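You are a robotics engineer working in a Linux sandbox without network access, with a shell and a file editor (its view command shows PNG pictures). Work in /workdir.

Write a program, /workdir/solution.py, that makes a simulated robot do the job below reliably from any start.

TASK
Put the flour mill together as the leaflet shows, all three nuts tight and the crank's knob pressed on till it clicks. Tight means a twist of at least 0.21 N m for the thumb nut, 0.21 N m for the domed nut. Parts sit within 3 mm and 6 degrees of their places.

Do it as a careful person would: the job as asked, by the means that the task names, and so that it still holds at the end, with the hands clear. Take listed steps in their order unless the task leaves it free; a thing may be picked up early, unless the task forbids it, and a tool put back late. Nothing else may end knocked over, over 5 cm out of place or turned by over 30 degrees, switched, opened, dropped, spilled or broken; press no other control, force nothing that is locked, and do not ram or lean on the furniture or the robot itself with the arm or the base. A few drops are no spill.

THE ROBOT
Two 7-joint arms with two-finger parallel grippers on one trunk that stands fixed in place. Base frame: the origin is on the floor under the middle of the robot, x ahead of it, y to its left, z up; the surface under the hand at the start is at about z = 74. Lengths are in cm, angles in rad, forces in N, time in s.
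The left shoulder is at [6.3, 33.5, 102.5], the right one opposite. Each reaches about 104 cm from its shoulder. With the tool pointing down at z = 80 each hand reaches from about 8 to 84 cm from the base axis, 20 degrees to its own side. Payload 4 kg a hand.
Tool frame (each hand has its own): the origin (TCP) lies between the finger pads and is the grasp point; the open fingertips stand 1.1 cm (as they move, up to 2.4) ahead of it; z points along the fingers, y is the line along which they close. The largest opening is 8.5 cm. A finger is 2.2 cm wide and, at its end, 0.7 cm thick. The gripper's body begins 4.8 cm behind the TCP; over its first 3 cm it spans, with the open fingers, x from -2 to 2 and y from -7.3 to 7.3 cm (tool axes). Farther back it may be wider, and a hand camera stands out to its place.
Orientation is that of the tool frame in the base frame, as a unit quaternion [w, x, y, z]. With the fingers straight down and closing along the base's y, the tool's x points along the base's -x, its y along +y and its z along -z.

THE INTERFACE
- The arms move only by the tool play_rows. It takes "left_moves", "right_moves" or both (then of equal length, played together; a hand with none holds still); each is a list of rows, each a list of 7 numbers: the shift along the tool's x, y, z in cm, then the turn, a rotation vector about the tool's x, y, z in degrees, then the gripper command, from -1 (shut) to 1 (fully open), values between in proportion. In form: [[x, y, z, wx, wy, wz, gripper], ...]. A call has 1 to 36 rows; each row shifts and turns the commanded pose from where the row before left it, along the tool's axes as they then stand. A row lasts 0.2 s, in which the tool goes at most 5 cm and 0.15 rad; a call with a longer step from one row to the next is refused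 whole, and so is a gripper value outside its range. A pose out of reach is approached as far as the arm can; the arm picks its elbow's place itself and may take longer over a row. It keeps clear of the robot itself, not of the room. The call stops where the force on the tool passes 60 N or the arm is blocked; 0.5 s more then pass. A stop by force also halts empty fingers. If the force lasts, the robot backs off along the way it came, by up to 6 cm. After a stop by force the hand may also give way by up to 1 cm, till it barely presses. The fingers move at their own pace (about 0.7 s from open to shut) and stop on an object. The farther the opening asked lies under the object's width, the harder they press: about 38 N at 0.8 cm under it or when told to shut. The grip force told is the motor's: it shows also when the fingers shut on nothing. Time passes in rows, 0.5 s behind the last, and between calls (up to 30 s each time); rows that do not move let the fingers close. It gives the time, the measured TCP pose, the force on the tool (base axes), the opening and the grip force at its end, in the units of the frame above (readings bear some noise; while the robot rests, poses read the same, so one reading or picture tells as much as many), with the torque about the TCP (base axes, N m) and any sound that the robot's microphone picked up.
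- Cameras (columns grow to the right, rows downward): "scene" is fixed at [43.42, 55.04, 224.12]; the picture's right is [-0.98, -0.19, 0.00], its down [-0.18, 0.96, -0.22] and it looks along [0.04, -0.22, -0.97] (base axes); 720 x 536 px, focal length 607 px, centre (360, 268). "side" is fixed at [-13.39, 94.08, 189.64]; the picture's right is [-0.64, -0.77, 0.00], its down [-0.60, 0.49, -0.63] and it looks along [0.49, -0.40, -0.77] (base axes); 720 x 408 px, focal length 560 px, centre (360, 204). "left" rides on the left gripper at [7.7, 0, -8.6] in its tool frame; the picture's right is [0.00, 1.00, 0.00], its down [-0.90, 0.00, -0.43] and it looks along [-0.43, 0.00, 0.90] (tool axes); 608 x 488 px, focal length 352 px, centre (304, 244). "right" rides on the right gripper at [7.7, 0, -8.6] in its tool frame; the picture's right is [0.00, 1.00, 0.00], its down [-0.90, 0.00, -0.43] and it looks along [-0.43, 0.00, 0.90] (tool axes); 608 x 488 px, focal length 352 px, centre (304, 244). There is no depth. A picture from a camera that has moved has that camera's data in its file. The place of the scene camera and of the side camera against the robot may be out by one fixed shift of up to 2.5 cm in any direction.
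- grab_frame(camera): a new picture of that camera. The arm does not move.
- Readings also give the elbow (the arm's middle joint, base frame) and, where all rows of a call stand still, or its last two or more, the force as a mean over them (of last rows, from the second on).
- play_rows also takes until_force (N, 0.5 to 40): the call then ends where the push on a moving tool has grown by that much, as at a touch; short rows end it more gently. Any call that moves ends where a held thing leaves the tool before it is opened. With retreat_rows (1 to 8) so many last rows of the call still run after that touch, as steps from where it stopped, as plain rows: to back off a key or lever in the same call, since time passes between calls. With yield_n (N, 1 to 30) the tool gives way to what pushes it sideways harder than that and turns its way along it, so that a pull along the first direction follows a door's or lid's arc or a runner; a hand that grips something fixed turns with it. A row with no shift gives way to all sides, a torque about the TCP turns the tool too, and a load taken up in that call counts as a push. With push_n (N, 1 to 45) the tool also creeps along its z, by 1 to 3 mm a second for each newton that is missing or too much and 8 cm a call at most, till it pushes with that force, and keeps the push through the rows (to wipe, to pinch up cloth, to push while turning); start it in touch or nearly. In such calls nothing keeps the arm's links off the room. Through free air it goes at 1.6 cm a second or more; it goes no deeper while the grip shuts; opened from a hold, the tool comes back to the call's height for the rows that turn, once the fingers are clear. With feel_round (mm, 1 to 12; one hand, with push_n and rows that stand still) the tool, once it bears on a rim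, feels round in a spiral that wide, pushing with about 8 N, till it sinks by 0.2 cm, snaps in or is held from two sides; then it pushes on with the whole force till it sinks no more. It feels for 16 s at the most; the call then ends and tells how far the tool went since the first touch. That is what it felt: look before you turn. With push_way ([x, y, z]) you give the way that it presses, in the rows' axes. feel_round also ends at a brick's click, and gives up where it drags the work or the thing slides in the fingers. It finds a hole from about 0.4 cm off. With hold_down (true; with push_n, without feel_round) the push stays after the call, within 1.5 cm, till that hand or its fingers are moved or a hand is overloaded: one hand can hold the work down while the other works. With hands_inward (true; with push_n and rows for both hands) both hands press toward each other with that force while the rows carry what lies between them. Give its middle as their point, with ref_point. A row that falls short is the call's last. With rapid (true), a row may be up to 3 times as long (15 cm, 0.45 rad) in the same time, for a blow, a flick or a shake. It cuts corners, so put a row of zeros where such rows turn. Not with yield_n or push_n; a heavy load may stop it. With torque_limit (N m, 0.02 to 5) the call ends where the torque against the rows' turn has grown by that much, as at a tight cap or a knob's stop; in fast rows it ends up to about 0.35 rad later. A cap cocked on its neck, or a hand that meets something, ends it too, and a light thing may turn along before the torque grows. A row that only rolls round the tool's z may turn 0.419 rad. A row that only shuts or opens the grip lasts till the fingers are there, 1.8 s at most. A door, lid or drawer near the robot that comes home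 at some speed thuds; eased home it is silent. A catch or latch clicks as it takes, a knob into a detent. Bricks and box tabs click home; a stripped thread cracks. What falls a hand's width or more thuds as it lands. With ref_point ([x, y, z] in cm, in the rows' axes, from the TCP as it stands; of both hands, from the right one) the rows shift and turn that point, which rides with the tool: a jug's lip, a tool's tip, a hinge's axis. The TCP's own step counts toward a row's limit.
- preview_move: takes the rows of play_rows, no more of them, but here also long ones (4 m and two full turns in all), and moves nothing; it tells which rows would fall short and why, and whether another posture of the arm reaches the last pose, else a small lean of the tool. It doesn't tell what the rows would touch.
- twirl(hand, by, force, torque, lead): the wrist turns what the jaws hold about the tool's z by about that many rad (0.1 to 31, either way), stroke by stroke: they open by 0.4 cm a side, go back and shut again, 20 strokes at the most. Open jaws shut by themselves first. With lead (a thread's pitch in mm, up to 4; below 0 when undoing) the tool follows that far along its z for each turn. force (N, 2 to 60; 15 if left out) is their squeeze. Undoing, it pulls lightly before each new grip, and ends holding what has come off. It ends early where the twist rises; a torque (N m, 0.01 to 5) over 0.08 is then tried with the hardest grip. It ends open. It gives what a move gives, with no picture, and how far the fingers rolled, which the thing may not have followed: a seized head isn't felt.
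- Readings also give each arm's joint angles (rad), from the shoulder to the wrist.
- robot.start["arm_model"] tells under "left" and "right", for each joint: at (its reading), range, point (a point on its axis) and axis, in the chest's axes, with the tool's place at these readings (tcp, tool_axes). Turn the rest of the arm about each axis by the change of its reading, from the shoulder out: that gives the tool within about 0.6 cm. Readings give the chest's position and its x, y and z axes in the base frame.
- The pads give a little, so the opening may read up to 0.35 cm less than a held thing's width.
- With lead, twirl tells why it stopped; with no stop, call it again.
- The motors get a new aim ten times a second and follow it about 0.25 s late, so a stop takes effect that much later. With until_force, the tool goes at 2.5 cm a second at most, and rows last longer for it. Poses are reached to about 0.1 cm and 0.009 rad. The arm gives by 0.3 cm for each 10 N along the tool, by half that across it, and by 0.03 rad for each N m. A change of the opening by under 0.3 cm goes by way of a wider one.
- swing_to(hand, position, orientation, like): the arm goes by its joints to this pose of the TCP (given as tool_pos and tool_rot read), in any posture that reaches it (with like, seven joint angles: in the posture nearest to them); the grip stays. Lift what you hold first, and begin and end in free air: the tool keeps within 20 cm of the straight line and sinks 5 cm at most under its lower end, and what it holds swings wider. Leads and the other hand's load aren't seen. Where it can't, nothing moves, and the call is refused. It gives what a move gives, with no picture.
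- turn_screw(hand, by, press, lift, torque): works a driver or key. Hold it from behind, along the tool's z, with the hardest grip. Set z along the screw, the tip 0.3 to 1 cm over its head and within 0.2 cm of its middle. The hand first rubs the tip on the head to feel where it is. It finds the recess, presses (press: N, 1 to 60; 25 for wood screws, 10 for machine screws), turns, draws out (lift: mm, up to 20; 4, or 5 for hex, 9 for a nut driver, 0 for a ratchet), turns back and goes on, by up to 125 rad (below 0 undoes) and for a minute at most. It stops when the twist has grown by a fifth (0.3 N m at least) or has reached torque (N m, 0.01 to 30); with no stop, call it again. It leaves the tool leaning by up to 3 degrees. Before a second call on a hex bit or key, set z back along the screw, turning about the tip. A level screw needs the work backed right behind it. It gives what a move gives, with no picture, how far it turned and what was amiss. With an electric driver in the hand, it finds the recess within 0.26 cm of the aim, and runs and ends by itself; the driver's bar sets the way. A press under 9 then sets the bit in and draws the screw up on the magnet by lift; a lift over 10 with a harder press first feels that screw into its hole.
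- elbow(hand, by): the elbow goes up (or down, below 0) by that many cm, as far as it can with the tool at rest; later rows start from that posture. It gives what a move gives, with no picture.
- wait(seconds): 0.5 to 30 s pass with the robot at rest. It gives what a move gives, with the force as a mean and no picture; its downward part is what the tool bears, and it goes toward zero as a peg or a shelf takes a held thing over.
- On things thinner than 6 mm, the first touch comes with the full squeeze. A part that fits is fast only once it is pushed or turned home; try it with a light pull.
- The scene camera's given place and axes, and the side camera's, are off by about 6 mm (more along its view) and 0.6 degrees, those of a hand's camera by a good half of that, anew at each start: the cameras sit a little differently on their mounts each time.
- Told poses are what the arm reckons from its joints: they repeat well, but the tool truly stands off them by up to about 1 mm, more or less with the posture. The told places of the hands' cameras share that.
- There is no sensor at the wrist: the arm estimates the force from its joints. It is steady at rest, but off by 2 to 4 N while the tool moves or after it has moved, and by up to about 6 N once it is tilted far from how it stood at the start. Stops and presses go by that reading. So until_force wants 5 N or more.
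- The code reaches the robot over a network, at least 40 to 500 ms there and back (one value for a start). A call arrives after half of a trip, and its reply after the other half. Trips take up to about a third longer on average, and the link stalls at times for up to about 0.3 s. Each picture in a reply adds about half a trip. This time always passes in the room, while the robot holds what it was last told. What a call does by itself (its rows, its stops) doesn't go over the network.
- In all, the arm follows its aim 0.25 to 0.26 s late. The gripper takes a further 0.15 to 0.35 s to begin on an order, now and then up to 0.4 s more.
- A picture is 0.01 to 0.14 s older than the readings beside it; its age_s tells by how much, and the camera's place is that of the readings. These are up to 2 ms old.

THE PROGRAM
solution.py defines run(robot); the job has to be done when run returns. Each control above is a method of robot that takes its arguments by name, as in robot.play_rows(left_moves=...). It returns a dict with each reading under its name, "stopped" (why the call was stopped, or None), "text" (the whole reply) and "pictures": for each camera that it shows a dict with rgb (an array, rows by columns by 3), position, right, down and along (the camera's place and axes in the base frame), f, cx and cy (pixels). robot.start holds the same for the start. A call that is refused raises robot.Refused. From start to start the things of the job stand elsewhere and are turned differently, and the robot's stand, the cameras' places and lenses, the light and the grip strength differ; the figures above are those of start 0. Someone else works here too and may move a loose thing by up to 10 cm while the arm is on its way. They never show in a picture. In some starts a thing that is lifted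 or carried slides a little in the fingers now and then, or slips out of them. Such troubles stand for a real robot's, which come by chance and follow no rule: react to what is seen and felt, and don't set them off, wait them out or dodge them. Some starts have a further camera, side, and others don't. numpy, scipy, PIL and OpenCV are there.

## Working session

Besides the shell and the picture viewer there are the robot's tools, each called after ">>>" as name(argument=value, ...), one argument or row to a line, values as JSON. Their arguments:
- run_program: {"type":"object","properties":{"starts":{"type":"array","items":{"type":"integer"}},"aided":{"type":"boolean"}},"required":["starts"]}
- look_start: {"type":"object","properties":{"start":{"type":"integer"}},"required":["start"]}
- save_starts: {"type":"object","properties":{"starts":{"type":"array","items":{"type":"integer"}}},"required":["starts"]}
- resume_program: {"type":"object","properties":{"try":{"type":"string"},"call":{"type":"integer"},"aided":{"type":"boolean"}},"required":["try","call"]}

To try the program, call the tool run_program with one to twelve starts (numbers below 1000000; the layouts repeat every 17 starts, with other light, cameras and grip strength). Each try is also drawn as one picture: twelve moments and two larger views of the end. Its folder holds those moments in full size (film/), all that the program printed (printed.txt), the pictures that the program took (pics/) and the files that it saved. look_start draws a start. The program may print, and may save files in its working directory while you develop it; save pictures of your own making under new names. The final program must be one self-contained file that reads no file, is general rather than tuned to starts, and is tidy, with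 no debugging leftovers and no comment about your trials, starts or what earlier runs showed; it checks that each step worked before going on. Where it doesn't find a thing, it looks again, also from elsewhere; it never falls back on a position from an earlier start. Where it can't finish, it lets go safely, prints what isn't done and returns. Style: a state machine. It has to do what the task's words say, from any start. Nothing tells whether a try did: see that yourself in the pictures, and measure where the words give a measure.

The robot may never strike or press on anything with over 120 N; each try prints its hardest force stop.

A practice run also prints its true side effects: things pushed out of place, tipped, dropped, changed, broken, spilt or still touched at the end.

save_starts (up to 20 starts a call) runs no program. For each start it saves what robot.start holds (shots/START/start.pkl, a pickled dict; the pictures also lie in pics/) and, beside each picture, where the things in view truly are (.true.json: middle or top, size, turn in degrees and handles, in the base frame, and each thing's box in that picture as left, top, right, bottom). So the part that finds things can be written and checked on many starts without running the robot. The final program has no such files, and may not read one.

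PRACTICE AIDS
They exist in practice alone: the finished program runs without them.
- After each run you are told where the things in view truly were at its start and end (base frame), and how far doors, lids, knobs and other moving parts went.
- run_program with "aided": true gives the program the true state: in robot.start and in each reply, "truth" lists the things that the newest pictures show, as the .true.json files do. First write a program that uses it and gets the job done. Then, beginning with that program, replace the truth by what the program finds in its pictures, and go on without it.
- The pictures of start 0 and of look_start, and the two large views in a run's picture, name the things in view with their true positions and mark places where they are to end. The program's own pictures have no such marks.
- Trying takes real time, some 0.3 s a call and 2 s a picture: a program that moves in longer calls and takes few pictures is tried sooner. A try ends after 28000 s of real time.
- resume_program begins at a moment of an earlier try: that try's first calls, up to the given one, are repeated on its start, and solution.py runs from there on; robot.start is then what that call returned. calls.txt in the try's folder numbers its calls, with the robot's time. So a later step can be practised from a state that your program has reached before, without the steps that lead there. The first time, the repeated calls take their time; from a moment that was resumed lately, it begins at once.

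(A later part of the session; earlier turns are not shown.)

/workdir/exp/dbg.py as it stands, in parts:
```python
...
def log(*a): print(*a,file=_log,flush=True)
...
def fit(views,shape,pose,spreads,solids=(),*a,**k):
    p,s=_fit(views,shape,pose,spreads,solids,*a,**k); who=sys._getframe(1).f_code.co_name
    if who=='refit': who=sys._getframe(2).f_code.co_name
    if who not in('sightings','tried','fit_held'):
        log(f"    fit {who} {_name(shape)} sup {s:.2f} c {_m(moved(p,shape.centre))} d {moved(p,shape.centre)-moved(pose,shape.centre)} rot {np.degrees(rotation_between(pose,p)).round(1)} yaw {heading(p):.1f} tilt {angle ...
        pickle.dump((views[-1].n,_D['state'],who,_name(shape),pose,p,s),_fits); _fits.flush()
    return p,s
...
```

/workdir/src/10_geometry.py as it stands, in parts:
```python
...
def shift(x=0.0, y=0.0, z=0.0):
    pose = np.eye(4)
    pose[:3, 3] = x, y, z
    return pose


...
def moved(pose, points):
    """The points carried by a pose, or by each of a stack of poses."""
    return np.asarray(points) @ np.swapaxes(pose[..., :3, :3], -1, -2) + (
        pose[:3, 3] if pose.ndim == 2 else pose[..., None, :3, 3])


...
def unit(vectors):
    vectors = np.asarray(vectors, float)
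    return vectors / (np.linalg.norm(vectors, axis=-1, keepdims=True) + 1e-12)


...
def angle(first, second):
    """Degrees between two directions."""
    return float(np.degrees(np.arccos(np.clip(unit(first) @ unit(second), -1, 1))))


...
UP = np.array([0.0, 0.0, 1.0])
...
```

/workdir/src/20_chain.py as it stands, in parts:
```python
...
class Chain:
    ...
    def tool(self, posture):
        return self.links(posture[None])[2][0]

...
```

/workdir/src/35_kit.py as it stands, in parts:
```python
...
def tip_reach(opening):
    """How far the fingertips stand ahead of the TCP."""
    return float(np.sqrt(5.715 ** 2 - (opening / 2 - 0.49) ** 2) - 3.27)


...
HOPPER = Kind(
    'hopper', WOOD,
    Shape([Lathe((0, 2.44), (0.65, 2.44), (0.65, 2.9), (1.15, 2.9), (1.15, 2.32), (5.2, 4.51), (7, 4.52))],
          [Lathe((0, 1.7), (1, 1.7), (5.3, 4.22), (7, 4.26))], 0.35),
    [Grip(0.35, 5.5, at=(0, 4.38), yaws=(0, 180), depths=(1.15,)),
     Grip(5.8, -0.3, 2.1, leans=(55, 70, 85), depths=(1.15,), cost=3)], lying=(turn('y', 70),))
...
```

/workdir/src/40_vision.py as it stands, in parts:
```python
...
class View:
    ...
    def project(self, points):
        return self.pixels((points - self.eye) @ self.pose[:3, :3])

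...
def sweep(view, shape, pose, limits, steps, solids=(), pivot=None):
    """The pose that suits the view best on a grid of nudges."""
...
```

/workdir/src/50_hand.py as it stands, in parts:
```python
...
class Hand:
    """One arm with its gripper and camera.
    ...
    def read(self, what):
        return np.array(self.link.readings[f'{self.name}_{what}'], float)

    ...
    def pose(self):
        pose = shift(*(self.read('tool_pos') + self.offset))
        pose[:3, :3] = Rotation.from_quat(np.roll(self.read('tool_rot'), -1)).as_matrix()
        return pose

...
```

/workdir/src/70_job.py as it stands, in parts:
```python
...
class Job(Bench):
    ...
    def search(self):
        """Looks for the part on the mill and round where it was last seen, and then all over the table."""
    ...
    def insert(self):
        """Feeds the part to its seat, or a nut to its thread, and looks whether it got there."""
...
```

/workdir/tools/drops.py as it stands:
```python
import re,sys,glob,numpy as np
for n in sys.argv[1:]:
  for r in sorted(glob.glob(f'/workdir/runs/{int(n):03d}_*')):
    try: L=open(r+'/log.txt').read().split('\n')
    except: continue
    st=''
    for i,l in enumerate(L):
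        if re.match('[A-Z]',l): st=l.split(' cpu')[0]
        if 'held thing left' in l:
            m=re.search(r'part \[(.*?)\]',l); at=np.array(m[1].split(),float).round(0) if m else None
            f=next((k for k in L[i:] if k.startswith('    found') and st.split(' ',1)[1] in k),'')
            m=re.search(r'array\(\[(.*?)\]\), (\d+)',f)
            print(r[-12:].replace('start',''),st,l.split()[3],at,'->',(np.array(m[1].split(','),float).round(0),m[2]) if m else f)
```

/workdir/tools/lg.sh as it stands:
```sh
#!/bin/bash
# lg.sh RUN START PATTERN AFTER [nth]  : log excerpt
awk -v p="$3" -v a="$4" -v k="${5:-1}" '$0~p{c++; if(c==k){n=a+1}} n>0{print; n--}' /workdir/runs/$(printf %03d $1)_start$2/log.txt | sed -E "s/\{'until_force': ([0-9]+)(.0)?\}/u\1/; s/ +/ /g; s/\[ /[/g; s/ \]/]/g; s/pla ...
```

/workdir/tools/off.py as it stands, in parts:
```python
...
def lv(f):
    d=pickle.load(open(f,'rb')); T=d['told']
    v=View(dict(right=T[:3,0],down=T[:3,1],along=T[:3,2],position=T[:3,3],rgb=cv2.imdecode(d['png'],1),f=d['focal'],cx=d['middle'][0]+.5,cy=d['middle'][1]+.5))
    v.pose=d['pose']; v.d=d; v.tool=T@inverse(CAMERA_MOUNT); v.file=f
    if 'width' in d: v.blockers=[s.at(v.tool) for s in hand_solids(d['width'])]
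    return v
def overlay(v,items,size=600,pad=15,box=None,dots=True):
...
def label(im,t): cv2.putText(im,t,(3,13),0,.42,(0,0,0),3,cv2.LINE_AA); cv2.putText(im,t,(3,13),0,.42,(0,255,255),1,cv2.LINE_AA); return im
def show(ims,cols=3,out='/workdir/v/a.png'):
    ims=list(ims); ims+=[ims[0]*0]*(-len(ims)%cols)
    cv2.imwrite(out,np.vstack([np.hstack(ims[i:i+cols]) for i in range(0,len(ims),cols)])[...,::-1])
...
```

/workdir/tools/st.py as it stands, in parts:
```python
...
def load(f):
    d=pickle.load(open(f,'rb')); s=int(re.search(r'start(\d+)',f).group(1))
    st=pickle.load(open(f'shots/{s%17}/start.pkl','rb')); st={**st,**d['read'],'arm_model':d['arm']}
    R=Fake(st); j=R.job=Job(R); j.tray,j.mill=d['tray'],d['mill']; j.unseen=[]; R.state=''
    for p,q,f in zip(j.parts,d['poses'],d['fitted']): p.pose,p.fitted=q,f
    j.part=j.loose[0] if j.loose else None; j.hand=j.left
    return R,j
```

```bash
cd /workdir && W=150 tools/lg.sh 17 1235 "CARRY stone case" 75 | grep -v "fit track"
```

```text
CARRY stone case cpu 98 
 #325 697s l swing [0.3 19.74 90.05] F [2 0 -3] w 5.8 part [-0.04 19.96 85.61] 
 #326 698s l swing [0.3 19.71 97.01] F [2 2 -2] w 5.8 part [-0.04 19.93 92.57] 
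 #327 700s l swing [0.35 19.68 104.02] F [3 1 -2] w 5.8 part [0.01 19.9 99.58] 
 #328 703s l swing [1.55 1.39 106.93] F [3 2 -2] w 5.8 part [1.81 1.76 102.49] 
 look v68 call 329
 fit load CASE sup 0.74 c [1.78 1.75 105.22] d [0 -0.01 0.01] rot [-0.2 -0.3 -0.] yaw -100.0 tilt 0.4
 #330 706s l p3 [-0.25 -0.42 106.92] F [4 2 -2] w 5.8 part [-0.01 -0.07 102.49] 
 #331 707s l p3 u8 [-0.21 -0.39 105.42] F [2 1 0] w 5.8 part [0.06 -0.02 100.99] 
 #332 708s l p2 [-0.19 -0.4 104.93] F [2 2 -1] w 5.8 part [0.08 -0.03 100.5] 
 lead_in [0.01 -0.02 -0.]
INSERT stone case cpu 100 
 #333 713s l p20 u7 [-0.25 -0.47 100.92] F [2 1 -1] w 5.8 part [0.02 -0.11 96.49] 
 #334 718s l p21 u7 [-0.15 -0.4 96.86] F [4 1 -1] w 5.8 part [0.12 -0.03 92.43] 
 #335 722s l p21 u7 [-0.13 -0.35 92.78] F [2 1 -1] w 5.8 part [0.14 0.02 88.35] 
 #336 725s l p21 u7 [-0.16 -0.27 91.32] F [2 2 0] w 5.8 part [0.11 0.1 86.89] TOUCH 
 #337 726s l p25 u7 [-0.13 -0.29 91.23] F [3 2 -1] w 5.75 part [0.14 0.08 86.8] TOUCH 
 #338 728s l p25 u7 [-0.09 -0.32 91.09] F [3 2 -1] w 5.75 part [0.17 0.06 86.66] TOUCH 
 look v69 call 339
 fit load CASE sup 0.80 c [0.16 0.03 89.37] d [-0.03 -0.03 0.02] rot [-2.3 -4.3 -0.] yaw -99.9 tilt 4.8
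 wiggle at 4.71 reach 0.25
 #340 730s l p2 [0.07 -0.13 91.38] F [2 2 -1] w 5.75 part [0.16 0.03 86.99] 
 #341 732s l p2 u10 [0 -0.19 91.49] F [3 2 -2] w 5.75 part [0.2 0.12 87.11] TOUCH 
 #342 733s l p34 u10 [0.04 -0.19 91.5] F [3 2 -2] w 5.75 part [0.33 0.2 87.13] TOUCH 
 #343 734s l p26 u7 [0.09 -0.19 91.27] F [4 2 2] w 5.75 part [0.39 0.21 86.9] TOUCH 
 #344 736s l p26 u7 [0.07 -0.18 91.25] F [3 2 0] w 5.75 part [0.36 0.24 86.88] TOUCH 
 #345 737s l p26 u7 [0.07 -0.18 91.24] F [4 2 1] w 5.75 part [0.38 0.26 86.88] TOUCH 
 look v70 call 346
 fit load CASE sup 0.74 c [0.38 0.28 89.57] d [0 0 0.] rot [0 0 0.] yaw -98.2 tilt 0.2
 wiggle at 4.71 reach 0.37
 #347 740s l p2 [0.09 -0.16 91.49] F [4 2 -1] w 5.75 part [0.49 0.39 87.15] 
 #348 740s l p2 u10 [-0.11 -0.2 91.45] F [9 6 -1] w 5.75 part [0.22 0.34 87.11] 
 #349 743s l p34 u10 [-0.14 -0.23 91.22] F [3 3 -2] w 5.75 part [0.2 0.26 86.87] TOUCH 
 #350 744s l p25 u7 [-0.14 -0.24 91.19] F [3 2 0] w 5.75 part [0.21 0.23 86.84] TOUCH 
 #351 746s l p25 u7 [-0.15 -0.23 91.17] F [4 3 1] w 5.75 part [0.19 0.24 86.82] TOUCH 
 look v71 call 352
 fit load CASE sup 0.70 c [0.09 0.2 89.57] d [-0.03 -0.02 0.02] rot [-0.4 -0.6 -0.] yaw -95.0 tilt 0.8
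 wiggle at 4.71 reach 0.49
 #353 748s l p2 [-0.11 -0.26 91.5] F [2 2 -2] w 5.75 part [0.19 0.21 87.17] 
 #354 749s l p1 u10 [-0.27 -0.38 91.56] F [1 5 0] w 5.75 part [0.02 0.11 87.23] 
 #355 751s l p34 u10 [-0.31 -0.2 91.24] F [3 2 -1] w 5.75 part [-0.02 0.22 86.9] TOUCH 
 #356 753s l p25 u7 [-0.28 -0.27 91.17] F [1 2 1] w 5.75 part [0.03 0.11 86.83] TOUCH 
 #357 754s l p25 u7 [-0.3 -0.27 91.16] F [2 2 -1] w 5.75 part [0.01 0.12 86.82] TOUCH 
 look v72 call 358
 fit load CASE sup 0.76 c [-0.03 0.18 89.54] d [0 -0.01 0.] rot [-0.1 -0.3 -0.] yaw -93.1 tilt 1.6
!! SETBACK insert stone case it does not go on
RECOVER stone case cpu 105 
 #359 762s l p32 u12 [-0.48 -0.22 106.78] F [2 1 -2] w 5.75 part [-0.14 0.13 102.44] 
CARRY stone case cpu 105 
 #360 766s l swing [13.68 2.81 112.98] F [2 3 -1] w 5.75 part [15.66 3.46 109.14] 
 #362 768s l swing [10.19 1.17 110.86] F [1 0 -1] w 5.75 part [11.76 1.56 106.8] 
 #363 770s l swing [-0.5 -0.04 106.83] F [1 1 -1] w 5.75 part [0.04 -0.02 102.5] 
 look v73 call 364
 fit load CASE sup 0.77 c [0.08 -0.02 105.14] d [0 0 0.] rot [0 0 0.] yaw -155.5 tilt 0.2
 #365 773s l p2 [-0.51 -0.05 106.85] F [0 -1 -1] w 5.75 part [0.03 -0.03 102.52] 
 #366 774s l p4 u8 [-0.54 -0.01 105.34] F [1 1 0] w 5.75 part [0 0 101.01] 
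 #367 775s l p2 [-0.47 -0.05 104.77] F [0 1 0] w 5.75 part [0.07 -0.03 100.44] 
 lead_in [0.01 -0.02 -0.]
INSERT stone case cpu 107 
 #368 780s l p21 u7 [-0.63 -0.01 100.8] F [1 0 -1] w 5.75 part [-0.08 -0.03 96.47] 
 #369 785s l p20 u7 [-0.52 -0.05 96.91] F [1 0 -1] w 5.75 part [0.02 -0.06 92.58] 
 #370 789s l p20 u7 [-0.47 -0.06 92.91] F [1 1 0] w 5.75 part [0.07 -0.07 88.58] 
 #371 794s l p21 u7 [-0.56 -0.03 88.84] F [0 1 0] w 5.75 part [-0.01 -0.05 84.51] 
 #372 798s l p14 u7 [-0.54 -0.05 86.59] F [1 0 2] w 5.75 part [0.01 -0.07 82.26] TOUCH 
 look v74 call 373
 fit load CASE sup 0.72 c [-0.01 -0.1 85.] d [0.01 0 0.01] rot [-0.3 -0.5 0.] yaw -155.7 tilt 0.4
```

```bash
cd /workdir && W=150 tools/lg.sh 17 1750 "PICK bearing" 80 | grep -v "fit track"
```

```text
PICK bearing cpu 66 
 #143 313s l p2 [6.48 -39.67 84.47] F [0 1 1] w 5.32 
 #144 315s l p10 u8 [6.48 -39.7 79.49] F [0 1 -1] w 5.32 
 #145 316s l p2 [6.48 -39.69 79.53] F [0 1 -2] w 5.32 
 #146 318s l p1 [6.52 -39.68 79.57] F [1 1 0] w 3.04 
 #147 320s l p6 [6.49 -39.71 85.52] F [0 1 -3] w 3.04 part [6.73 -39.84 81.15] 
 look v35 call 148
 fit load BEARING sup 0.75 c [6.71 -39.89 82.4] d [0 -0.07 0.03] rot [0 0 0.] yaw -0.0 tilt 0.1
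CARRY bearing cpu 67 
 #149 323s l swing [2.45 -36.65 104.09] F [0 0 -4] w 3.04 part [2.69 -36.86 99.75] 
 #150 326s l swing [-3.55 3.07 104.] F [1 -2 -2] w 3.04 part [-3.29 3.25 99.67] 
 #151 328s l swing [-3.41 2.94 89.04] F [0 0 1] w 3.04 part [-3.15 3.13 84.71] 
 look v36 call 152
 fit load BEARING sup 0.71 c [-3.1 3.15 85.86] d [0.05 0.03 -0.02] rot [0 -0.1 -0.] yaw 74.8 tilt 0.2
 fit offset HOLE sup 0.66 c [0 0 81.] d [0 0 -0.] rot [0 0 -0.1] yaw -0.1 tilt 0.0
 #153 331s l p4 [-0.28 -0.21 89.03] F [-2 1 -1] w 3.04 part [0.01 0 84.67] 
 #154 332s l p3 u8 [-0.29 -0.21 87.48] F [-1 0 0] w 3.04 part [0 0 83.12] 
 #155 333s l p2 [-0.3 -0.2 87.08] F [-1 0 -2] w 3.04 part [-0.01 0.01 82.72] 
 lead_in [0 0 -0.]
INSERT bearing cpu 68 
 #156 334s l p13 u7 [-0.25 -0.21 86.71] F [-1 0 -1] w 3.04 part [0.04 0 82.35] TOUCH 
 #157 336s l p11 u7 [-0.26 -0.21 86.71] F [0 -1 0] w 3.04 part [0.03 0 82.35] TOUCH 
 #158 337s l p11 u7 [-0.26 -0.21 86.71] F [-1 0 0] w 3.04 part [0.04 -0.01 82.35] TOUCH 
 look v37 call 159
 fit load BEARING sup 0.62 c [0.04 -0.03 83.57] d [0 0 0.] rot [0 0 0.] yaw 74.8 tilt 0.1
 wiggle at 1.78 reach 0.25
 #160 339s l p2 [-0.34 -0.24 87.06] F [0 0 -2] w 3.04 part [-0.02 -0.02 82.69] 
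 #161 340s l p1 u10 [-0.34 -0.24 87.05] F [0 0 -2] w 3.04 part [-0.03 -0.03 82.68] 
 #162 348s l p34 u10 [-0.16 -0.07 86.63] F [1 2 7] w 3.04 part [0.18 0.15 82.27] 
 #163 349s l p8 u7 [0.1 0.19 86.34] F [1 1 -1] w 3.04 part [0.48 0.42 81.98] TOUCH 
 #164 351s l p8 u7 [0.17 0.26 86.21] F [1 0 -2] w 3.04 part [0.55 0.49 81.85] TOUCH 
 #165 352s l p8 u7 [0.18 0.29 86.15] F [2 0 -1] w 3.04 part [0.58 0.53 81.79] TOUCH 
 look v38 call 166
 fit load BEARING sup 0.63 c [0.59 0.52 83.02] d [0 0 0.] rot [0 0 0.] yaw 75.1 tilt 1.3
 wiggle at 1.25 reach 0.25
 #167 354s l p2 [0.4 0.46 86.55] F [-3 -4 -2] w 3.04 part [0.83 0.7 82.2] 
 #168 356s l p3 u10 [0.13 0.13 86.56] F [-1 1 -2] w 3.04 part [0.52 0.35 82.21] 
 #169 363s l p34 u10 [0.27 0.36 86.12] F [2 2 7] w 3.04 part [0.65 0.6 81.77] 
 #170 364s l p5 u7 [0.28 0.38 86.08] F [0 -1 1] w 3.04 part [0.67 0.61 81.73] TOUCH 
 #171 366s l p5 u7 [0.28 0.38 86.08] F [0 -1 0] w 3.04 part [0.67 0.61 81.73] TOUCH 
 look v39 call 172
 fit load BEARING sup 0.54 c [0.62 0.59 82.88] d [0 0 0.] rot [0 0 0.] yaw 75.6 tilt 1.3
 wiggle at 1.25 reach 0.37
 #173 368s l p2 [0.9 0.95 86.85] F [-2 1 0] w 3.04 part [1.37 1.22 82.5] 
 #174 369s l p3 u10 [0.31 0.28 86.99] F [0 0 -1] w 3.04 part [0.68 0.52 82.63] 
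 #175 376s l p34 u10 [0.31 0.42 86.1] F [0 2 0] w 3.04 part [0.69 0.67 81.74] 
 #176 378s l p5 u7 [0.34 0.43 86.04] F [0 1 0] w 3.04 part [0.74 0.69 81.69] TOUCH 
 #177 379s l p5 u7 [0.34 0.44 86.04] F [0 0 0] w 3.04 part [0.74 0.7 81.69] TOUCH 
 look v40 call 178
 fit load BEARING sup 0.56 c [0.69 0.69 82.89] d [0 0 0.] rot [0 0 0.] yaw 77.4 tilt 1.4
 wiggle at 1.25 reach 0.49
 #179 381s l p2 [0.94 1.03 86.85] F [-2 -1 -2] w 3.04 part [1.42 1.31 82.51] 
 #180 383s l p4 u10 [0.3 0.34 86.94] F [0 0 -2] w 3.04 part [0.66 0.61 82.58] 
 #181 390s l p34 u10 [0.3 0.38 86.26] F [-1 2 2] w 3.04 part [0.66 0.65 81.9] 
 #182 392s l p5 u7 [0.36 0.48 86.03] F [0 3 0] w 3.04 part [0.72 0.79 81.68] TOUCH 
 #183 393s l p5 u7 [0.35 0.5 86.03] F [1 2 0] w 3.04 part [0.72 0.79 81.68] TOUCH 
 #184 394s l p5 u7 [0.34 0.5 86.03] F [1 3 0] w 3.04 part [0.7 0.81 81.68] TOUCH 
 look v41 call 185
 fit load BEARING sup 0.77 c [0.23 0.21 83.01] d [-0.46 -0.63 0.11] rot [21.7 37.9 0.] yaw 83.3 tilt 42.4
!! SETBACK insert bearing it does not go on
RECOVER bearing cpu 74 
 #186 397s l p8 u12 [0.77 1.14 89.53] F [-1 0 -4] w 3.04 part [0.33 0.11 85.59] 
CARRY bearing cpu 74 
 #187 401s l swing [0.8 1.2 104.05] F [0 -1 -2] w 3.04 part [0.34 0.16 100.11] 
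 #188 403s l swing [4.31 -13.58 102.19] F [0 0 -2] w 3.04 part [4.06 -15.48 98.57] 
 #189 405s l swing [7.43 -19.12 105.15] F [0 0 -2] w 3.04 part [8.13 -21.28 101.74] 
 #190 408s l swing [7.8 -12.93 106.46] F [0 -2 -1] w 3.04 part [9.57 -14.22 103.] 
 #191 411s l swing [0.1 1.06 104.02] F [0 -2 -1] w 3.04 part [1.77 1.77 100.34] 
 #192 414s l swing [0.11 1.07 88.33] F [1 -2 1] w 3.04 part [1.77 1.77 84.65] 
 look v42 call 193
 fit load BEARING sup 0.77 c [1.74 1.76 85.85] d [0 0 0.] rot [0 0 0.] yaw 54.8 tilt 0.0
```

```bash
cd /workdir && awk '/^# 16[34] /{p=1} /^# 165 /{p=0} p' runs/017_start1750/full.txt | grep -v "^right\|^chest\|elbow" | cut -c1-400; cat > /tmp/t4.py <<'E'
import re,glob,numpy as np
np.set_printoptions(suppress=True,precision=2)
# lateral shift in the first (lifting) move of each wiggle = error of Hand.aimed
o=[]
for r in sorted(glob.glob('runs/01[2457]_*')):
    L=open(r+'/log.txt').read().split('\n')
    P=lambda l:np.array(re.search(r'\[(.*?)\] F',l.split('}')[-1])[1].split(),float)
    for i,l in enumerate(L):
        if 'wiggle at' in l:
            a=next(x for x in L[i::-1] if x.startswith('  #')); o.append(np.linalg.norm((P(L[i+1])-P(a))[:2]))
print(len(o),np.sort(o))
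E
python /tmp/t4.py
```

```text
# 163 play_rows time_s: 349.2
left_tool_pos: [58.46, 27.66, 86.28]
left_tool_rot: [-0.049, 0.915, 0.381, 0.127]
left_ft_force: [1.2, 0.6, -1.4]
left_moment: [0.11, -0.33, -0.24]
left_gripper_width: 3.04
left_grip_force: 31.8
left_joint angles: [0.449, 0.623, 0.333, 1.691, 0.045, 0.693, -1.014]
left joints allow a turn about the tool's z of: [4.887, -2.967]
stopped in row 6 (left hand): the force on the tool changed by as much as was asked; the commanded pose now lies on the row's line, as far along as the tool got
# 164 play_rows time_s: 350.7
left_tool_pos: [58.53, 27.72, 86.15]
left_tool_rot: [-0.049, 0.914, 0.381, 0.127]
left_ft_force: [1.4, -0.1, -2.2]
left_moment: [0.29, -0.38, -0.24]
left_gripper_width: 3.04
left_grip_force: 31.9
left_joint angles: [0.449, 0.627, 0.333, 1.691, 0.045, 0.689, -1.012]
left joints allow a turn about the tool's z of: [4.887, -2.967]
stopped in row 5 (left hand): the force on the tool changed by as much as was asked; the commanded pose now lies on the row's line, as far along as the tool gotTraceback (most recent call last):
  File "/tmp/t4.py", line 10, in <module>
    a=next(x for x in L[i::-1] if x.startswith('  #')); o.append(np.linalg.norm((P(L[i+1])-P(a))[:2]))
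                                                                                 ~^^^^^^^^
  File "/tmp/t4.py", line 7, in <lambda>
    P=lambda l:np.array(re.search(r'\[(.*?)\] F',l.split('}')[-1])[1].split(),float)
                        ~~~~~~~~~~~~~~~~~~~~~~~~~~~~~~~~~~~~~~~~~~^^^
TypeError: 'NoneType' object is not subscriptable
```

```bash
cd /workdir && cat > /tmp/t4.py <<'E'
import re,glob,numpy as np,sys
np.set_printoptions(suppress=True,precision=2,linewidth=200)
o=[]
for r in sorted(glob.glob(sys.argv[1])):
    L=open(r+'/log.txt').read().split('\n')
    P=lambda l:np.array(re.search(r'\[([^\[]*?)\] F',l)[1].split(),float)
    for i,l in enumerate(L):
        if 'wiggle at' in l:
            a=next(x for x in L[i::-1] if x.startswith('  #')); o.append(np.linalg.norm((P(L[i+1])-P(a))[:2]))
print(len(o),np.sort(o))
# force readings in free air
F=[]
for r in sorted(glob.glob(sys.argv[1])):
    for l in open(r+'/log.txt'):
        if ' swing ' in l: F.append(np.linalg.norm(np.array(re.search(r'F \[(.*?)\]',l)[1].split(),float)))
print(np.percentile(F,[50,75,90,97,99,100]))
E
python /tmp/t4.py 'runs/01[457]_*'; cp /tmp/t4.py tools/lagerr.py;  W=150 tools/lg.sh 17 1853 "PICK hopper" 75 | grep -v "fit track"
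```

```text
99 [0.   0.01 0.01 0.01 0.01 0.02 0.02 0.02 0.03 0.03 0.03 0.03 0.03 0.04 0.04 0.04 0.04 0.04 0.04 0.04 0.04 0.05 0.05 0.05 0.05 0.05 0.05 0.05 0.05 0.05 0.05 0.05 0.05 0.06 0.06 0.06 0.06 0.06 0.06
 0.06 0.06 0.07 0.08 0.08 0.08 0.09 0.09 0.09 0.09 0.09 0.09 0.09 0.09 0.1  0.1  0.1  0.1  0.11 0.11 0.11 0.11 0.12 0.12 0.12 0.13 0.13 0.13 0.13 0.14 0.14 0.14 0.14 0.15 0.15 0.15 0.16 0.16 0.17
 0.17 0.18 0.18 0.19 0.19 0.2  0.2  0.22 0.23 0.25 0.25 0.25 0.26 0.28 0.3  0.3  0.33 0.49 0.65 0.84 0.84]
[2.   2.83 3.46 4.47 5.1  7.28]
PICK hopper cpu 108 
 #345 781s l p2 [-10.43 20.81 88.37] F [0 3 0] w 2.55 
 #346 784s l p11 u8 [-10.51 20.84 83.37] F [-1 3 1] w 2.55 
 #347 785s l p2 [-10.5 20.86 83.4] F [-1 2 1] w 2.55 
 #348 787s l p1 [-10.47 20.89 83.37] F [0 3 1] w 0.59 
 #349 788s l p6 [-10.48 20.92 89.35] F [1 2 -3] w 0.59 part [-13.88 18.07 81.18] 
 look v74 call 350
 fit load HOPPER sup 0.74 c [-13.72 18. 84.76] d [0.17 -0.06 0.13] rot [0 0.2 0.] yaw -0.1 tilt 0.3
CARRY hopper cpu 109 
 #351 793s l swing [-0.93 6.87 110.56] F [0 3 -3] w 0.59 part [-4.59 4.6 102.49] 
 look v75 call 352
 fit load HOPPER sup 0.69 c [-4.61 4.62 106.03] d [0 0 0.] rot [0 0 0.] yaw -10.3 tilt 0.2
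 #353 797s l p5 [3.58 2.21 110.52] F [-1 3 -1] w 0.59 part [-0.08 -0.06 102.45] 
 #354 798s l p3 u8 [3.52 2.19 109.01] F [-2 1 1] w 0.59 part [-0.18 -0.12 100.97] 
 #355 799s l p2 [3.55 2.16 108.56] F [-1 1 -1] w 0.59 part [-0.16 -0.14 100.52] 
 lead_in [-0.13 -0.12 -0.]
INSERT hopper cpu 111 
 #356 804s l p20 u7 [3.5 2.21 104.66] F [0 1 -2] w 0.59 part [-0.2 -0.1 96.62] 
 #357 809s l p20 u7 [3.56 2.03 100.8] F [-1 1 0] w 0.59 part [-0.15 -0.27 92.76] 
 #358 813s l p20 u7 [3.6 2.04 96.87] F [0 3 0] w 0.59 part [-0.1 -0.27 88.83] 
 #359 817s l p11 u7 [3.74 2.22 95.25] F [2 3 0] w 0.59 part [0.08 -0.1 87.2] TOUCH 
 #360 818s l p3 u7 [3.72 2.17 95.23] F [2 2 1] w 0.59 part [0.03 -0.15 87.19] TOUCH 
 look v76 call 361
 fit load HOPPER sup 0.55 c [0.03 0.03 91.49] d [-0.06 0.17 0.83] rot [1.7 1.1 0.] yaw -10.2 tilt 1.9
 wiggle at 1.17 reach 0.25
 #362 821s l p2 [3.73 2.08 95.38] F [0 2 -3] w 0.59 part [-0.06 0.07 88.17] 
 #363 822s l p1 u10 [3.61 2.13 95.6] F [0 3 -2] w 0.59 part [-0.08 -0.07 88.4] 
 #364 829s l p34 u10 [3.76 2.16 95.12] F [1 4 0] w 0.59 part [0.1 -0.1 87.92] TOUCH 
 #365 831s l p7 u7 [3.87 2.23 95.02] F [2 3 0] w 0.59 part [0.24 -0.05 87.81] TOUCH 
 #366 833s l p6 u7 [4.01 2.33 94.83] F [0 2 -1] w 0.59 part [0.45 0.02 87.59] TOUCH 
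 #367 835s l p6 u7 [4.05 2.39 94.77] F [-1 1 -1] w 0.59 part [0.49 0.06 87.54] TOUCH 
 #368 836s l p5 u7 [4. 2.42 94.79] F [1 2 0] w 0.59 part [0.47 0.07 87.55] TOUCH 
 look v77 call 369
 fit load HOPPER sup 0.41 c [0.38 0.01 91.07] d [0 -0.02 0.03] rot [-0.1 0 -0.] yaw -9.2 tilt 1.0
 wiggle at 0.67 reach 0.37
 #370 839s l p2 [4.27 2.54 95.] F [1 0 -2] w 0.59 part [0.9 0.05 87.74] 
 #371 840s l p2 u10 [3.81 2.35 95.11] F [2 3 1] w 0.59 part [0.38 -0.11 87.87] 
 #372 846s l p34 u10 [3.91 2.5 94.84] F [2 3 1] w 0.59 part [0.55 -0.07 87.6] TOUCH 
 #373 848s l p5 u7 [3.95 2.62 94.82] F [2 3 0] w 0.59 part [0.66 -0.03 87.58] TOUCH 
 #374 849s l p6 u7 [3.92 2.66 94.82] F [2 4 2] w 0.59 part [0.66 -0.05 87.59] TOUCH 
 look v78 call 375
 fit load HOPPER sup 0.44 c [0.54 0.04 91.08] d [-0.02 0.04 -0.01] rot [0 0 -0.] yaw -4.3 tilt 1.5
 wiggle at 0.72 reach 0.49
 #376 852s l p2 [4.02 2.76 95.16] F [0 1 -3] w 0.59 part [1.08 -0.15 87.87] 
 #377 854s l p3 u10 [3.33 2.85 95.17] F [3 2 -1] w 0.59 part [0.45 -0.25 87.93] 
 #378 858s l p34 u10 [3.13 3.13 94.99] F [0 3 1] w 0.59 part [0.52 -0.18 87.74] TOUCH 
 #379 860s l p6 u7 [3.14 3.26 94.94] F [1 3 1] w 0.59 part [0.61 -0.15 87.71] TOUCH 
 #380 862s l p6 u7 [3.06 3.27 94.95] F [-2 3 1] w 0.63 part [0.67 -0.24 87.72] TOUCH 
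 look v79 call 381
 fit load HOPPER sup 0.60 c [0.34 0.02 91.26] d [-0.21 0.24 0.03] rot [4. 2.4 0.] yaw 12.0 tilt 3.5
!! SETBACK insert hopper it does not go on
RECOVER hopper cpu 118 
 #382 870s l p32 u12 [2.94 3.25 110.6] F [0 0 -4] w 0.53 part [0.53 -0.11 103.4] 
CARRY hopper cpu 118 
 #383 874s l swing [-0.58 6.12 110.98] F [2 0 -2] w 0.53 part [-4.61 4.57 103.89] 
 #384 875s l swing [-0.57 6.08 109.64] F [2 2 -1] w 0.53 part [-4.6 4.53 102.55] 
 look v80 call 385
 fit load HOPPER sup 0.70 c [-4.54 4.32 104.94] d [0.01 -0.25 -1.07] rot [-1.9 -1. -0.] yaw -20.2 tilt 2.2
 lead_in [-0.13 -0.12 -0.]
CARRY hopper cpu 119 
 #386 877s l swing [-0.58 6.22 110.77] F [2 0 -2] w 0.53 part [-4.62 4.64 102.55] 
 look v81 call 387
 fit load HOPPER sup 0.71 c [-4.63 4.62 106.07] d [0 0 0.] rot [0 0 0.] yaw -20.6 tilt 0.0
 #388 881s l p5 [3.95 1.42 110.65] F [-1 2 -3] w 0.53 part [-0.11 -0.17 102.44] 
 #389 882s l p3 u8 [3.86 1.51 109.23] F [1 0 0] w 0.53 part [-0.21 -0.08 101.02] 
 #390 884s l p2 [3.91 1.48 108.69] F [0 0 0] w 0.53 part [-0.13 -0.11 100.47] 
```

```bash
cd /workdir && export OMP_NUM_THREADS=1 OPENBLAS_NUM_THREADS=1 && cat > /tmp/t5.py <<'E'
import sys; sys.path.insert(0,'tools')
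from off import *
def fits(r):
    f=open(r+'/fits.pkl','rb'); o=[]
    while True:
        try: o.append(pickle.load(f))
        except EOFError: return o
ims=[]
for r,n in (('017_start1853',76),('017_start926',70),('017_start926',72)):
    r='runs/'+r; v=lv(f'{r}/v{n:03d}.pkl'); x=next(x for x in fits(r) if x[0]==n and x[2]=='inspect_load')
    for p in x[4:6]: ims.append(label(overlay(v,[(HOPPER.shape,p,())],520,box=(*v.project(moved(x[4],HOPPER.shape.centre)),190)),f'{r[9:]} {n} {fit([v],HOPPER.shape,p,np.ones(6),(),())[1]:.2f}'))
show(ims[::2]+ims[1::2],3)
E
python /tmp/t5.py
```

```text
(no output)
```

View /workdir/v/a.png

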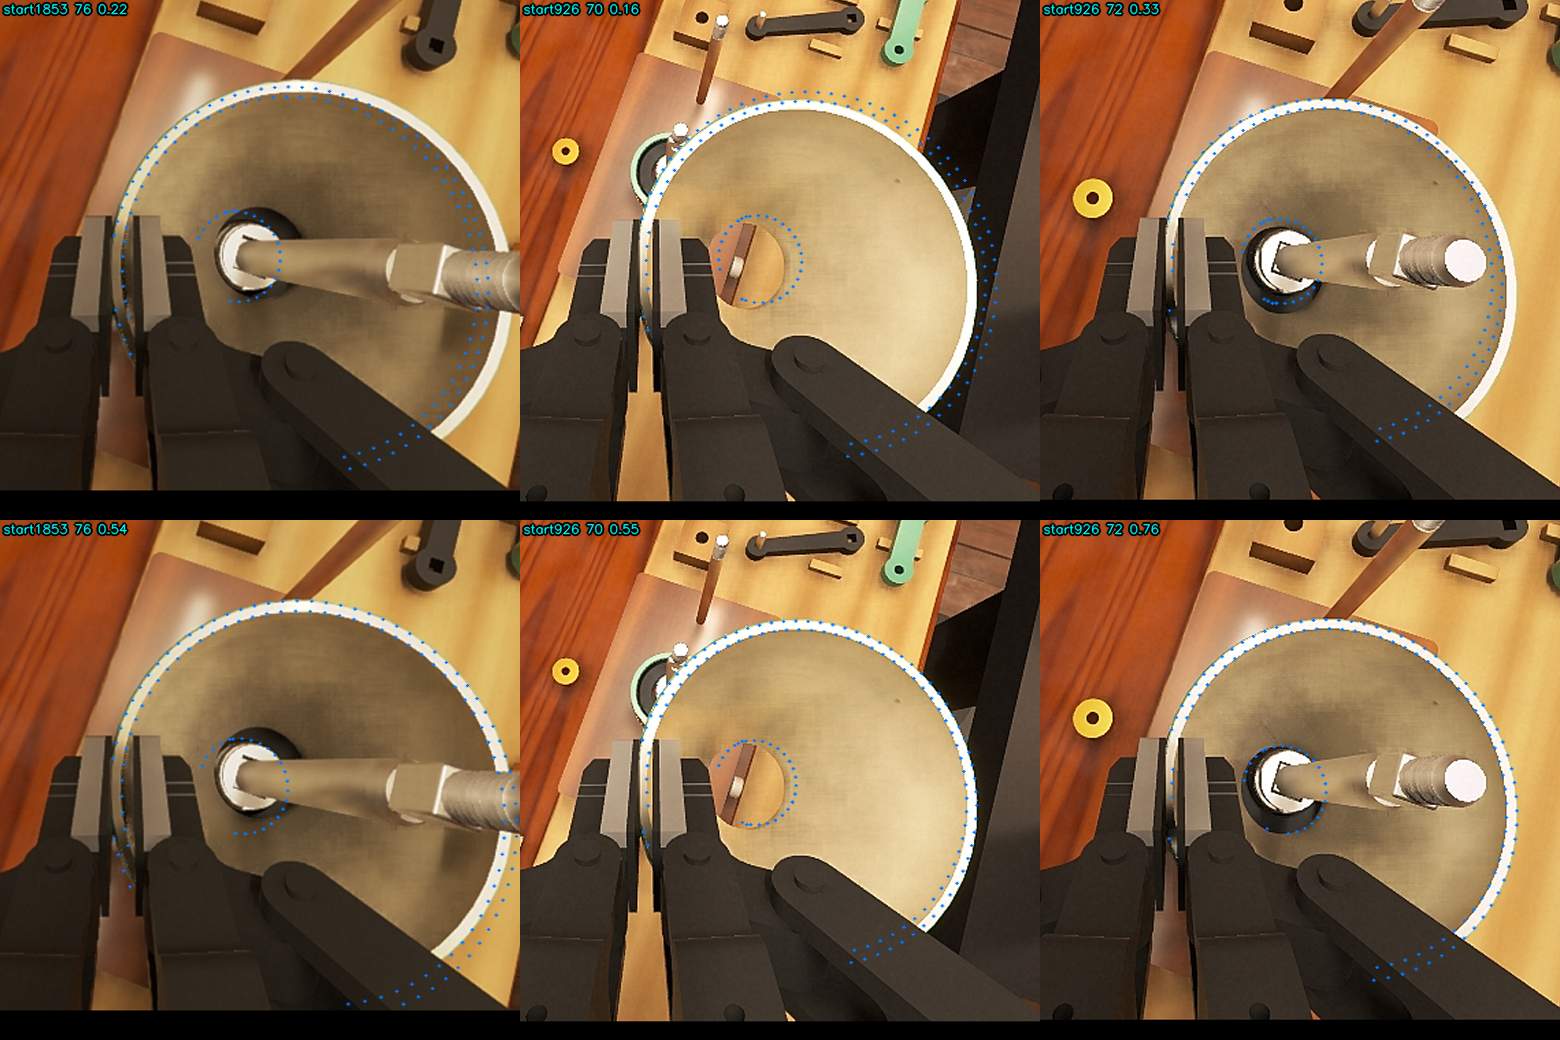

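```bash
cd /workdir
cat > /tmp/t6.py <<'E'
import re,glob,numpy as np
for r in sorted(glob.glob('runs/01[2457]_*')):
    L=open(r+'/log.txt').read().split('\n'); st=''; o=''
    for i,l in enumerate(L):
        if re.match('[A-Z]',l): st=l.split(' cpu')[0]
        if l.startswith('PICK hopper'): o+=' '+re.search(r'fam \(.*?\)',L[i-1])[0][4:]
        if 'hopper' in st and 'inspect_load' in l:
            w=re.search(r' w (\S+)',next(x for x in L[i::-1] if x.startswith('  #')))[1]
            m=re.search(r'sup (\S+) .* d \[(.*?)\]',l); o+=f' {st[0]}:{w if st[0]=="P" else ""} {m[1][1:]} {float(m[2].split()[2]):+.1f}'
        if 'hopper' in st and 'SETBACK' in l: o+=' !!'
    if o: print(r[5:].replace('start',''),o[:200])
E
python /tmp/t6.py
```

```text
012_1  (0, 0, 35, 1.15) P:0.61 .73 +0.2 C: .70 +0.0 I: .72 +0.1
012_19  (0, 0, 35, 1.15) P:0.61 .60 +0.1 C: .55 +0.0 I: .63 +0.1
012_24  (0, 0, 55, 1.15) P:0.36 .46 +0.1 C: .75 -0.2 C: .75 +0.0 I: .73 +0.0
012_25  (0, 0, 0, 1.15) P:0.51 .68 -0.0 S: .71 +0.0 (0, 0, 35, 1.15) P:0.44 .77 -0.0 C: .73 -0.0 I: .57 +0.1 I: .55 +0.0
012_26  (0, 0, 35, 1.15) P:0.4 .80 +0.0 C: .71 -0.0 I: .74 +0.0
012_27  (0, 0, 35, 1.15) P:0.6 .68 +0.2 C: .65 +0.0 I: .72 +0.1
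012_29  (0, 0, 35, 1.15) P:0.4 .78 +0.1 C: .78 -0.0 I: .79 +0.0
012_3  (0, 180, 35, 1.15) P:0.59 .72 +0.1 C: .72 +0.0 I: .71 +0.0
012_30  (0, 180, 35, 1.15) P:0.61 .71 +0.2 C: .72 +0.1 I: .55 +0.6 I: .71 -0.5
012_33  (0, 0, 55, 1.15) P:0.4 .72 -0.1 C: .69 +0.0 I: .67 +0.1
014_34  (0, 0, 55, 1.15) P:0.39 .69 -0.0 C: .70 +0.0 I: .72 +0.1
014_35  (0, 0, 35, 1.15) P:0.4 .77 +0.1 C: .74 -0.1 I: .75 +0.0
014_37  (0, 0, 35, 1.15) P:0.4 .75 -0.1 C: .72 -0.0 I: .73 -0.1
014_38  (0, 0, 55, 1.15) P:0.43 .74 +0.1 C: .75 -0.3 I: .72 +0.0
014_39  (0, 0, 55, 1.15) P:0.61 .67 +0.1 C: .64 +0.0 I: .65 +0.1
014_40  (0, 0, 35, 1.15) P:0.36 .74 -0.0 C: .73 +0.0 I: .59 +0.9 I: .69 -0.7
014_44  (0, 0, 35, 1.15) P:0.6 .71 +0.2 C: .65 +0.0 I: .70 +0.1
014_45  (0, 180, 35, 1.15) P:0.4 .74 +0.0 C: .76 +0.0 I: .76 +0.0
014_47  (0, 0, 35, 1.15) P:0.44 .79 +0.1 C: .74 -0.0 I: .76 +0.1
014_48  (0, 0, 35, 1.15) P:0.6 .71 +0.2 C: .66 +0.0 I: .70 +0.1
015_101  (0, 180, 35, 1.15) P:0.4 .77 +0.0 C: .74 +0.0 I: .78 +0.0
015_136  (0, 0, 55, 1.15) P:0.46 .73 +0.1 C: .75 -0.1 I: .72 +0.0
015_308  (0, 0, 35, 1.15) P:0.61 .57 +0.0 C: .63 +0.1 I: .71 +0.1
015_411  (0, 0, 35, 1.15) P:0.4 .75 -0.1 C: .72 +0.0 I: .78 +0.0
015_49  (0, 0, 35, 1.15) P:0.45 .83 +0.1 C: .77 -0.1 I: .81 +0.1
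015_514  (0, 180, 35, 1.15) P:0.59 .59 +0.0 C: .54 +0.0 I: .59 +0.1
015_617  (0, 0, 55, 1.15) P:0.59 .60 -0.1 C: .53 +0.0 I: .52 -0.0
015_720  (0, 0, 35, 1.15) P:0.61 .69 +0.2 C: .67 +0.0 I: .54 +0.8 I: .53 -0.1 I: .55 -0.1 I: .55 -0.1 !! C: .66 -0.7 I: .65 +0.0
017_1029  (0, 0, 35, 1.15) P:0.38 .82 +0.1 C: .66 +0.0 I: .74 +0.0
017_1132  (0, 0, 35, 1.15) P:0.61 .73 +0.2 C: .71 +0.0 I: .74 +0.1
017_1235  (0, 0, 35, 1.15) P:0.41 .75 +0.0 C: .75 -0.0 I: .75 +0.0
017_1338  (0, 0, 35, 1.15) P:0.4 .75 +0.0 C: .77 -0.0 I: .76 +0.1
017_1441  (0, 0, 35, 1.15) P:0.38 .73 -0.0 C: .72 -0.0 I: .76 -0.0
017_1544  (0, 0, 35, 1.15) P:0.61 .73 +0.1 C: .72 +0.1 I: .73 +0.1
017_1647  (0, 0, 55, 1.15) !! (0, 0, 35, 1.15) P:0.6 .77 +0.1 C: .68 +0.0 I: .73 +0.1
017_1750  !! (0, 0, 35, 1.15) P:0.6 .67 +0.1 C: .68 +0.1 I: .72 +0.1
017_1853  (0, 0, 35, 1.15) P:0.59 .74 +0.1 C: .69 +0.0 I: .55 +0.8 I: .41 +0.0 I: .44 -0.0 I: .60 +0.0 !! C: .70 -1.1 C: .71 +0.0 I: .52 +1.2 I: .47 -0.1 I: .68 -1.0 I: .66 +0.1 I: .64 +0.1 I: .59 +0.1 !! S: .
017_926  (0, 0, 35, 1.15) P:0.44 .80 -0.2 C: .55 -0.7 C: .55 +0.0 I: .78 +0.5 I: .77 +0.1
```

```bash
cd /workdir && export OMP_NUM_THREADS=1 OPENBLAS_NUM_THREADS=1 && cp -r src old/src_ctx9 && cat >> tools/off.py <<'E'
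def fits(r):
    f=open(r+'/fits.pkl','rb'); o=[]
    while True:
        try: o.append(pickle.load(f))
        except EOFError: return o
E
cat > /tmp/t5.py <<'E'
import sys; sys.path.insert(0,'tools')
from off import *
ims=[]
for r in sorted(glob.glob('runs/01[2457]_*')):
  if not any(k in r for k in('012_start1','012_start24','012_start25','012_start30','014_start40','014_start44','014_start35','720','1853','926','617')): continue
  seen=set()
  for x in fits(r):
    if x[2]!='inspect_load' or x[3]!='HOPPER' or x[0] in seen: continue
    seen.add(x[0])
    v=lv(f'{r}/v{x[0]:03d}.pkl'); pose=x[4]; shape=HOPPER.shape
    pads=moved(v.tool,[0,0,tip_reach(v.d['width'])-1]); closing=v.tool[:3,1]
    across = unit(np.cross(closing, pose[:3, 2] + 0.001 * v.tool[:3, 2])); pivot = shift(*pads); pivot[:3, :3] = np.c_[across, closing, np.cross(across, closing)]
    g=sweep(v,shape,pose,(0.31,0.11,0.31,12,6,0),(0.1,1.5),(),pivot)
    p,s=fit([v],shape,g,(.15,.06,.15,2,2,.01),(),(4,3,2,2),pivot)
    t=next((t for t in v.d.get('truth') or [] if 'hopper' in t['name']),None)
    c=lambda p:moved(p,shape.centre)
    print(r[5:].replace('start',''),x[0],x[1][0],f'old {x[6]:.2f} t{angle(x[5][:3,2],UP):.1f} new {s:.2f} t{angle(p[:3,2],UP):.1f}',(p[:3,3]-x[5][:3,3]).round(2),f"true t{t['tilt']} err old {np.linalg.norm(c(x[5])-t['centre']):.2f} new {np.linalg.norm(c(p)-t['centre']):.2f}" if t else '')
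E
python /tmp/t5.py | sed 's/  */ /g'
```

```text
012_1 65 p old 0.73 t0.2 new 0.81 t1.2 [-0.12 -0. -0.05] true t1 err old 0.20 new 0.14
012_1 66 c old 0.70 t0.1 new 0.77 t1.3 [-0.13 -0.05 -0.06] true t1 err old 0.21 new 0.16
012_1 67 i old 0.72 t0.2 new 0.72 t2.1 [-0.21 -0.06 -0.09] true t2 err old 0.28 new 0.19
012_19 75 p old 0.60 t3.1 new 0.81 t2.4 [-0.01 -0.3 0.05] true t2 err old 0.10 new 0.07
012_19 76 c old 0.55 t0.2 new 0.77 t3.8 [-0.09 -0.28 0.09] true t4 err old 0.17 new 0.12
012_19 77 i old 0.63 t0.1 new 0.78 t4.3 [-0.14 -0.27 0.07] true t4 err old 0.15 new 0.15
012_24 68 p old 0.46 t0.1 new 0.75 t2.8 [ 0.24 -0.3 -0.25] true t3 err old 0.48 new 0.16
012_24 69 c old 0.75 t5.3 new 0.72 t6.5 [-0.09 -0.07 0.02] true t5 err old 0.18 new 0.18
012_24 70 c old 0.75 t0.2 new 0.75 t0.2 [ 0.01 -0. -0.01] true t0 err old 0.19 new 0.19
012_24 71 i old 0.73 t0.1 new 0.69 t1.5 [ 0.06 0.04 -0.02] true t0 err old 0.17 new 0.15
012_25 65 p old 0.68 t6.4 new 0.68 t6.4 [ 0.03 -0.01 -0.02] true t6 err old 0.17 new 0.20
012_25 66 s old 0.71 t0.3 new 0.74 t0.5 [ 0.02 0.01 -0.02] true t1 err old 0.15 new 0.15
012_25 68 p old 0.77 t0.2 new 0.78 t1.0 [-0.06 -0.05 -0.03] true t1 err old 0.07 new 0.11
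012_25 69 c old 0.73 t0.1 new 0.73 t0.2 [-0. -0.01 -0. ] true t0 err old 0.16 new 0.16
012_25 70 i old 0.57 t0.7 new 0.73 t5.8 [-0.23 -0.39 -0.01] true t6 err old 0.14 new 0.21
012_25 71 i old 0.55 t0.1 new 0.71 t4.6 [-0.24 -0.3 -0.01] true t5 err old 0.10 new 0.14
012_30 65 p old 0.71 t0.2 new 0.79 t1.7 [ 0.16 0.01 -0.07] true t2 err old 0.15 new 0.13
012_30 66 c old 0.72 t0.1 new 0.77 t1.5 [ 0.16 0.03 -0.08] true t1 err old 0.22 new 0.18
012_30 67 i old 0.55 t1.3 new 0.75 t6.8 [ 0.74 0.05 -0.28] true t6 err old 0.45 new 0.12
012_30 68 i old 0.71 t0.5 new 0.63 t0.9 [-0.06 0.02 0.04] true t2 err old 0.24 new 0.28
014_35 81 p old 0.77 t0.5 new 0.80 t1.2 [-0.05 -0.02 -0. ] true t1 err old 0.12 new 0.13
014_35 82 c old 0.74 t0.4 new 0.71 t1.4 [-0.17 0.02 -0.09] true t0 err old 0.19 new 0.27
014_35 83 i old 0.75 t0.1 new 0.73 t0.8 [-0.08 -0.03 -0.03] true t1 err old 0.13 new 0.15
014_40 105 p old 0.74 t0.1 new 0.75 t0.4 [-0.02 -0.02 0. ] true t1 err old 0.16 new 0.16
014_40 106 c old 0.73 t0.1 new 0.77 t0.2 [-0.01 0.01 0.02] true t0 err old 0.10 new 0.10
014_40 107 i old 0.59 t3.7 new 0.75 t7.0 [-0.83 -0.15 -0.37] true t7 err old 0.63 new 0.16
014_40 108 i old 0.69 t0.5 new 0.63 t2.4 [0.22 0.13 0.17] true t2 err old 0.34 new 0.51
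014_44 80 p old 0.71 t0.3 new 0.80 t1.8 [-0.14 -0.07 -0.05] true t2 err old 0.17 new 0.14
014_44 81 c old 0.65 t0.1 new 0.75 t1.8 [-0.18 -0.03 -0.03] true t2 err old 0.13 new 0.13
014_44 82 i old 0.70 t0.3 new 0.77 t2.6 [-0.24 -0.05 -0.09] true t3 err old 0.18 new 0.08
015_617 73 p old 0.60 t0.2 new 0.60 t0.5 [-0.03 0.01 0. ] 
015_617 74 c old 0.53 t0.1 new 0.58 t1.1 [-0.06 0.05 0.01] 
015_617 75 i old 0.52 t0.2 new 0.64 t0.9 [-0.22 -0.11 0.22] 
015_720 125 p old 0.69 t0.3 new 0.82 t2.6 [-0.23 -0.13 -0.1 ] 
015_720 126 c old 0.67 t0.1 new 0.80 t2.4 [-0.25 -0.06 -0.08] 
015_720 127 i old 0.54 t4.5 new 0.75 t7.9 [-0.71 -0.77 -0.48] 
015_720 128 i old 0.53 t0.6 new 0.58 t3.8 [-0.12 -0.35 -0.15] 
015_720 129 i old 0.55 t0.5 new 0.55 t3.5 [-0.26 0.21 -0.05] 
015_720 130 i old 0.55 t0.4 new 0.56 t2.3 [-0.03 -0.25 -0.12] 
015_720 131 c old 0.66 t0.3 new 0.57 t2.5 [0.2 0.19 0.16] 
015_720 132 i old 0.65 t0.1 new 0.72 t4.2 [-0.27 0.25 -0.2 ] 
017_1853 74 p old 0.74 t0.3 new 0.81 t1.6 [-0.12 -0.09 -0.06] 
017_1853 75 c old 0.69 t0.2 new 0.79 t1.2 [-0.14 -0.07 -0.03] 
017_1853 76 i old 0.55 t1.9 new 0.76 t7.0 [-0.57 -0.68 -0.43] 
017_1853 77 i old 0.41 t1.0 new 0.56 t6.8 [-0.5 -0.52 0.13] 
017_1853 78 i old 0.44 t1.5 new 0.54 t5.5 [-0.38 -0.44 0.15] 
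017_1853 79 i old 0.60 t3.5 new 0.59 t2.0 [ 0.1 -0.54 -0.25] 
017_1853 80 c old 0.70 t2.2 new 0.53 t3.8 [0.41 0.46 0.45] 
017_1853 81 c old 0.71 t0.0 new 0.78 t1.7 [-0.19 -0. -0.09] 
017_1853 82 i old 0.52 t1.6 new 0.79 t10.8 [-1.15 -0.35 -0.54] 
017_1853 83 i old 0.47 t0.9 new 0.50 t2.1 [-0.23 0.11 -0.14] 
017_1853 84 i old 0.68 t1.7 new 0.56 t4.7 [0.37 0.44 0.4 ] 
017_1853 85 i old 0.66 t1.2 new 0.77 t3.3 [-0.5 -0.02 -0.2 ] 
017_1853 86 i old 0.64 t0.9 new 0.67 t4.1 [-0.44 0.18 -0.23] 
017_1853 87 i old 0.59 t0.8 new 0.65 t5.9 [-0.48 0.28 -0.24] 
017_1853 88 s old 0.76 t1.6 new 0.63 t1.8 [0.28 0.01 0.19] 
017_1853 90 p old 0.80 t0.4 new 0.82 t1.0 [-0.08 0.01 -0.04] 
017_1853 91 c old 0.79 t0.1 new 0.79 t0.2 [ 0. -0. -0.01] 
017_1853 92 i old 0.81 t0.0 new 0.74 t0.3 [-0.04 -0.01 -0.02] 
017_926 69 p old 0.80 t0.1 new 0.81 t0.2 [-0. -0.02 -0.03] 
017_926 70 c old 0.55 t1.4 new 0.76 t4.9 [0.5 0.27 0.39] 
017_926 71 c old 0.55 t0.1 new 0.75 t3.3 [0.31 0.26 0.27] 
017_926 72 i old 0.78 t1.5 new 0.74 t1.6 [-0.05 -0.02 -0.03] 
017_926 73 i old 0.77 t0.4 new 0.76 t0.4 [-0.02 -0.01 0.01] 
```

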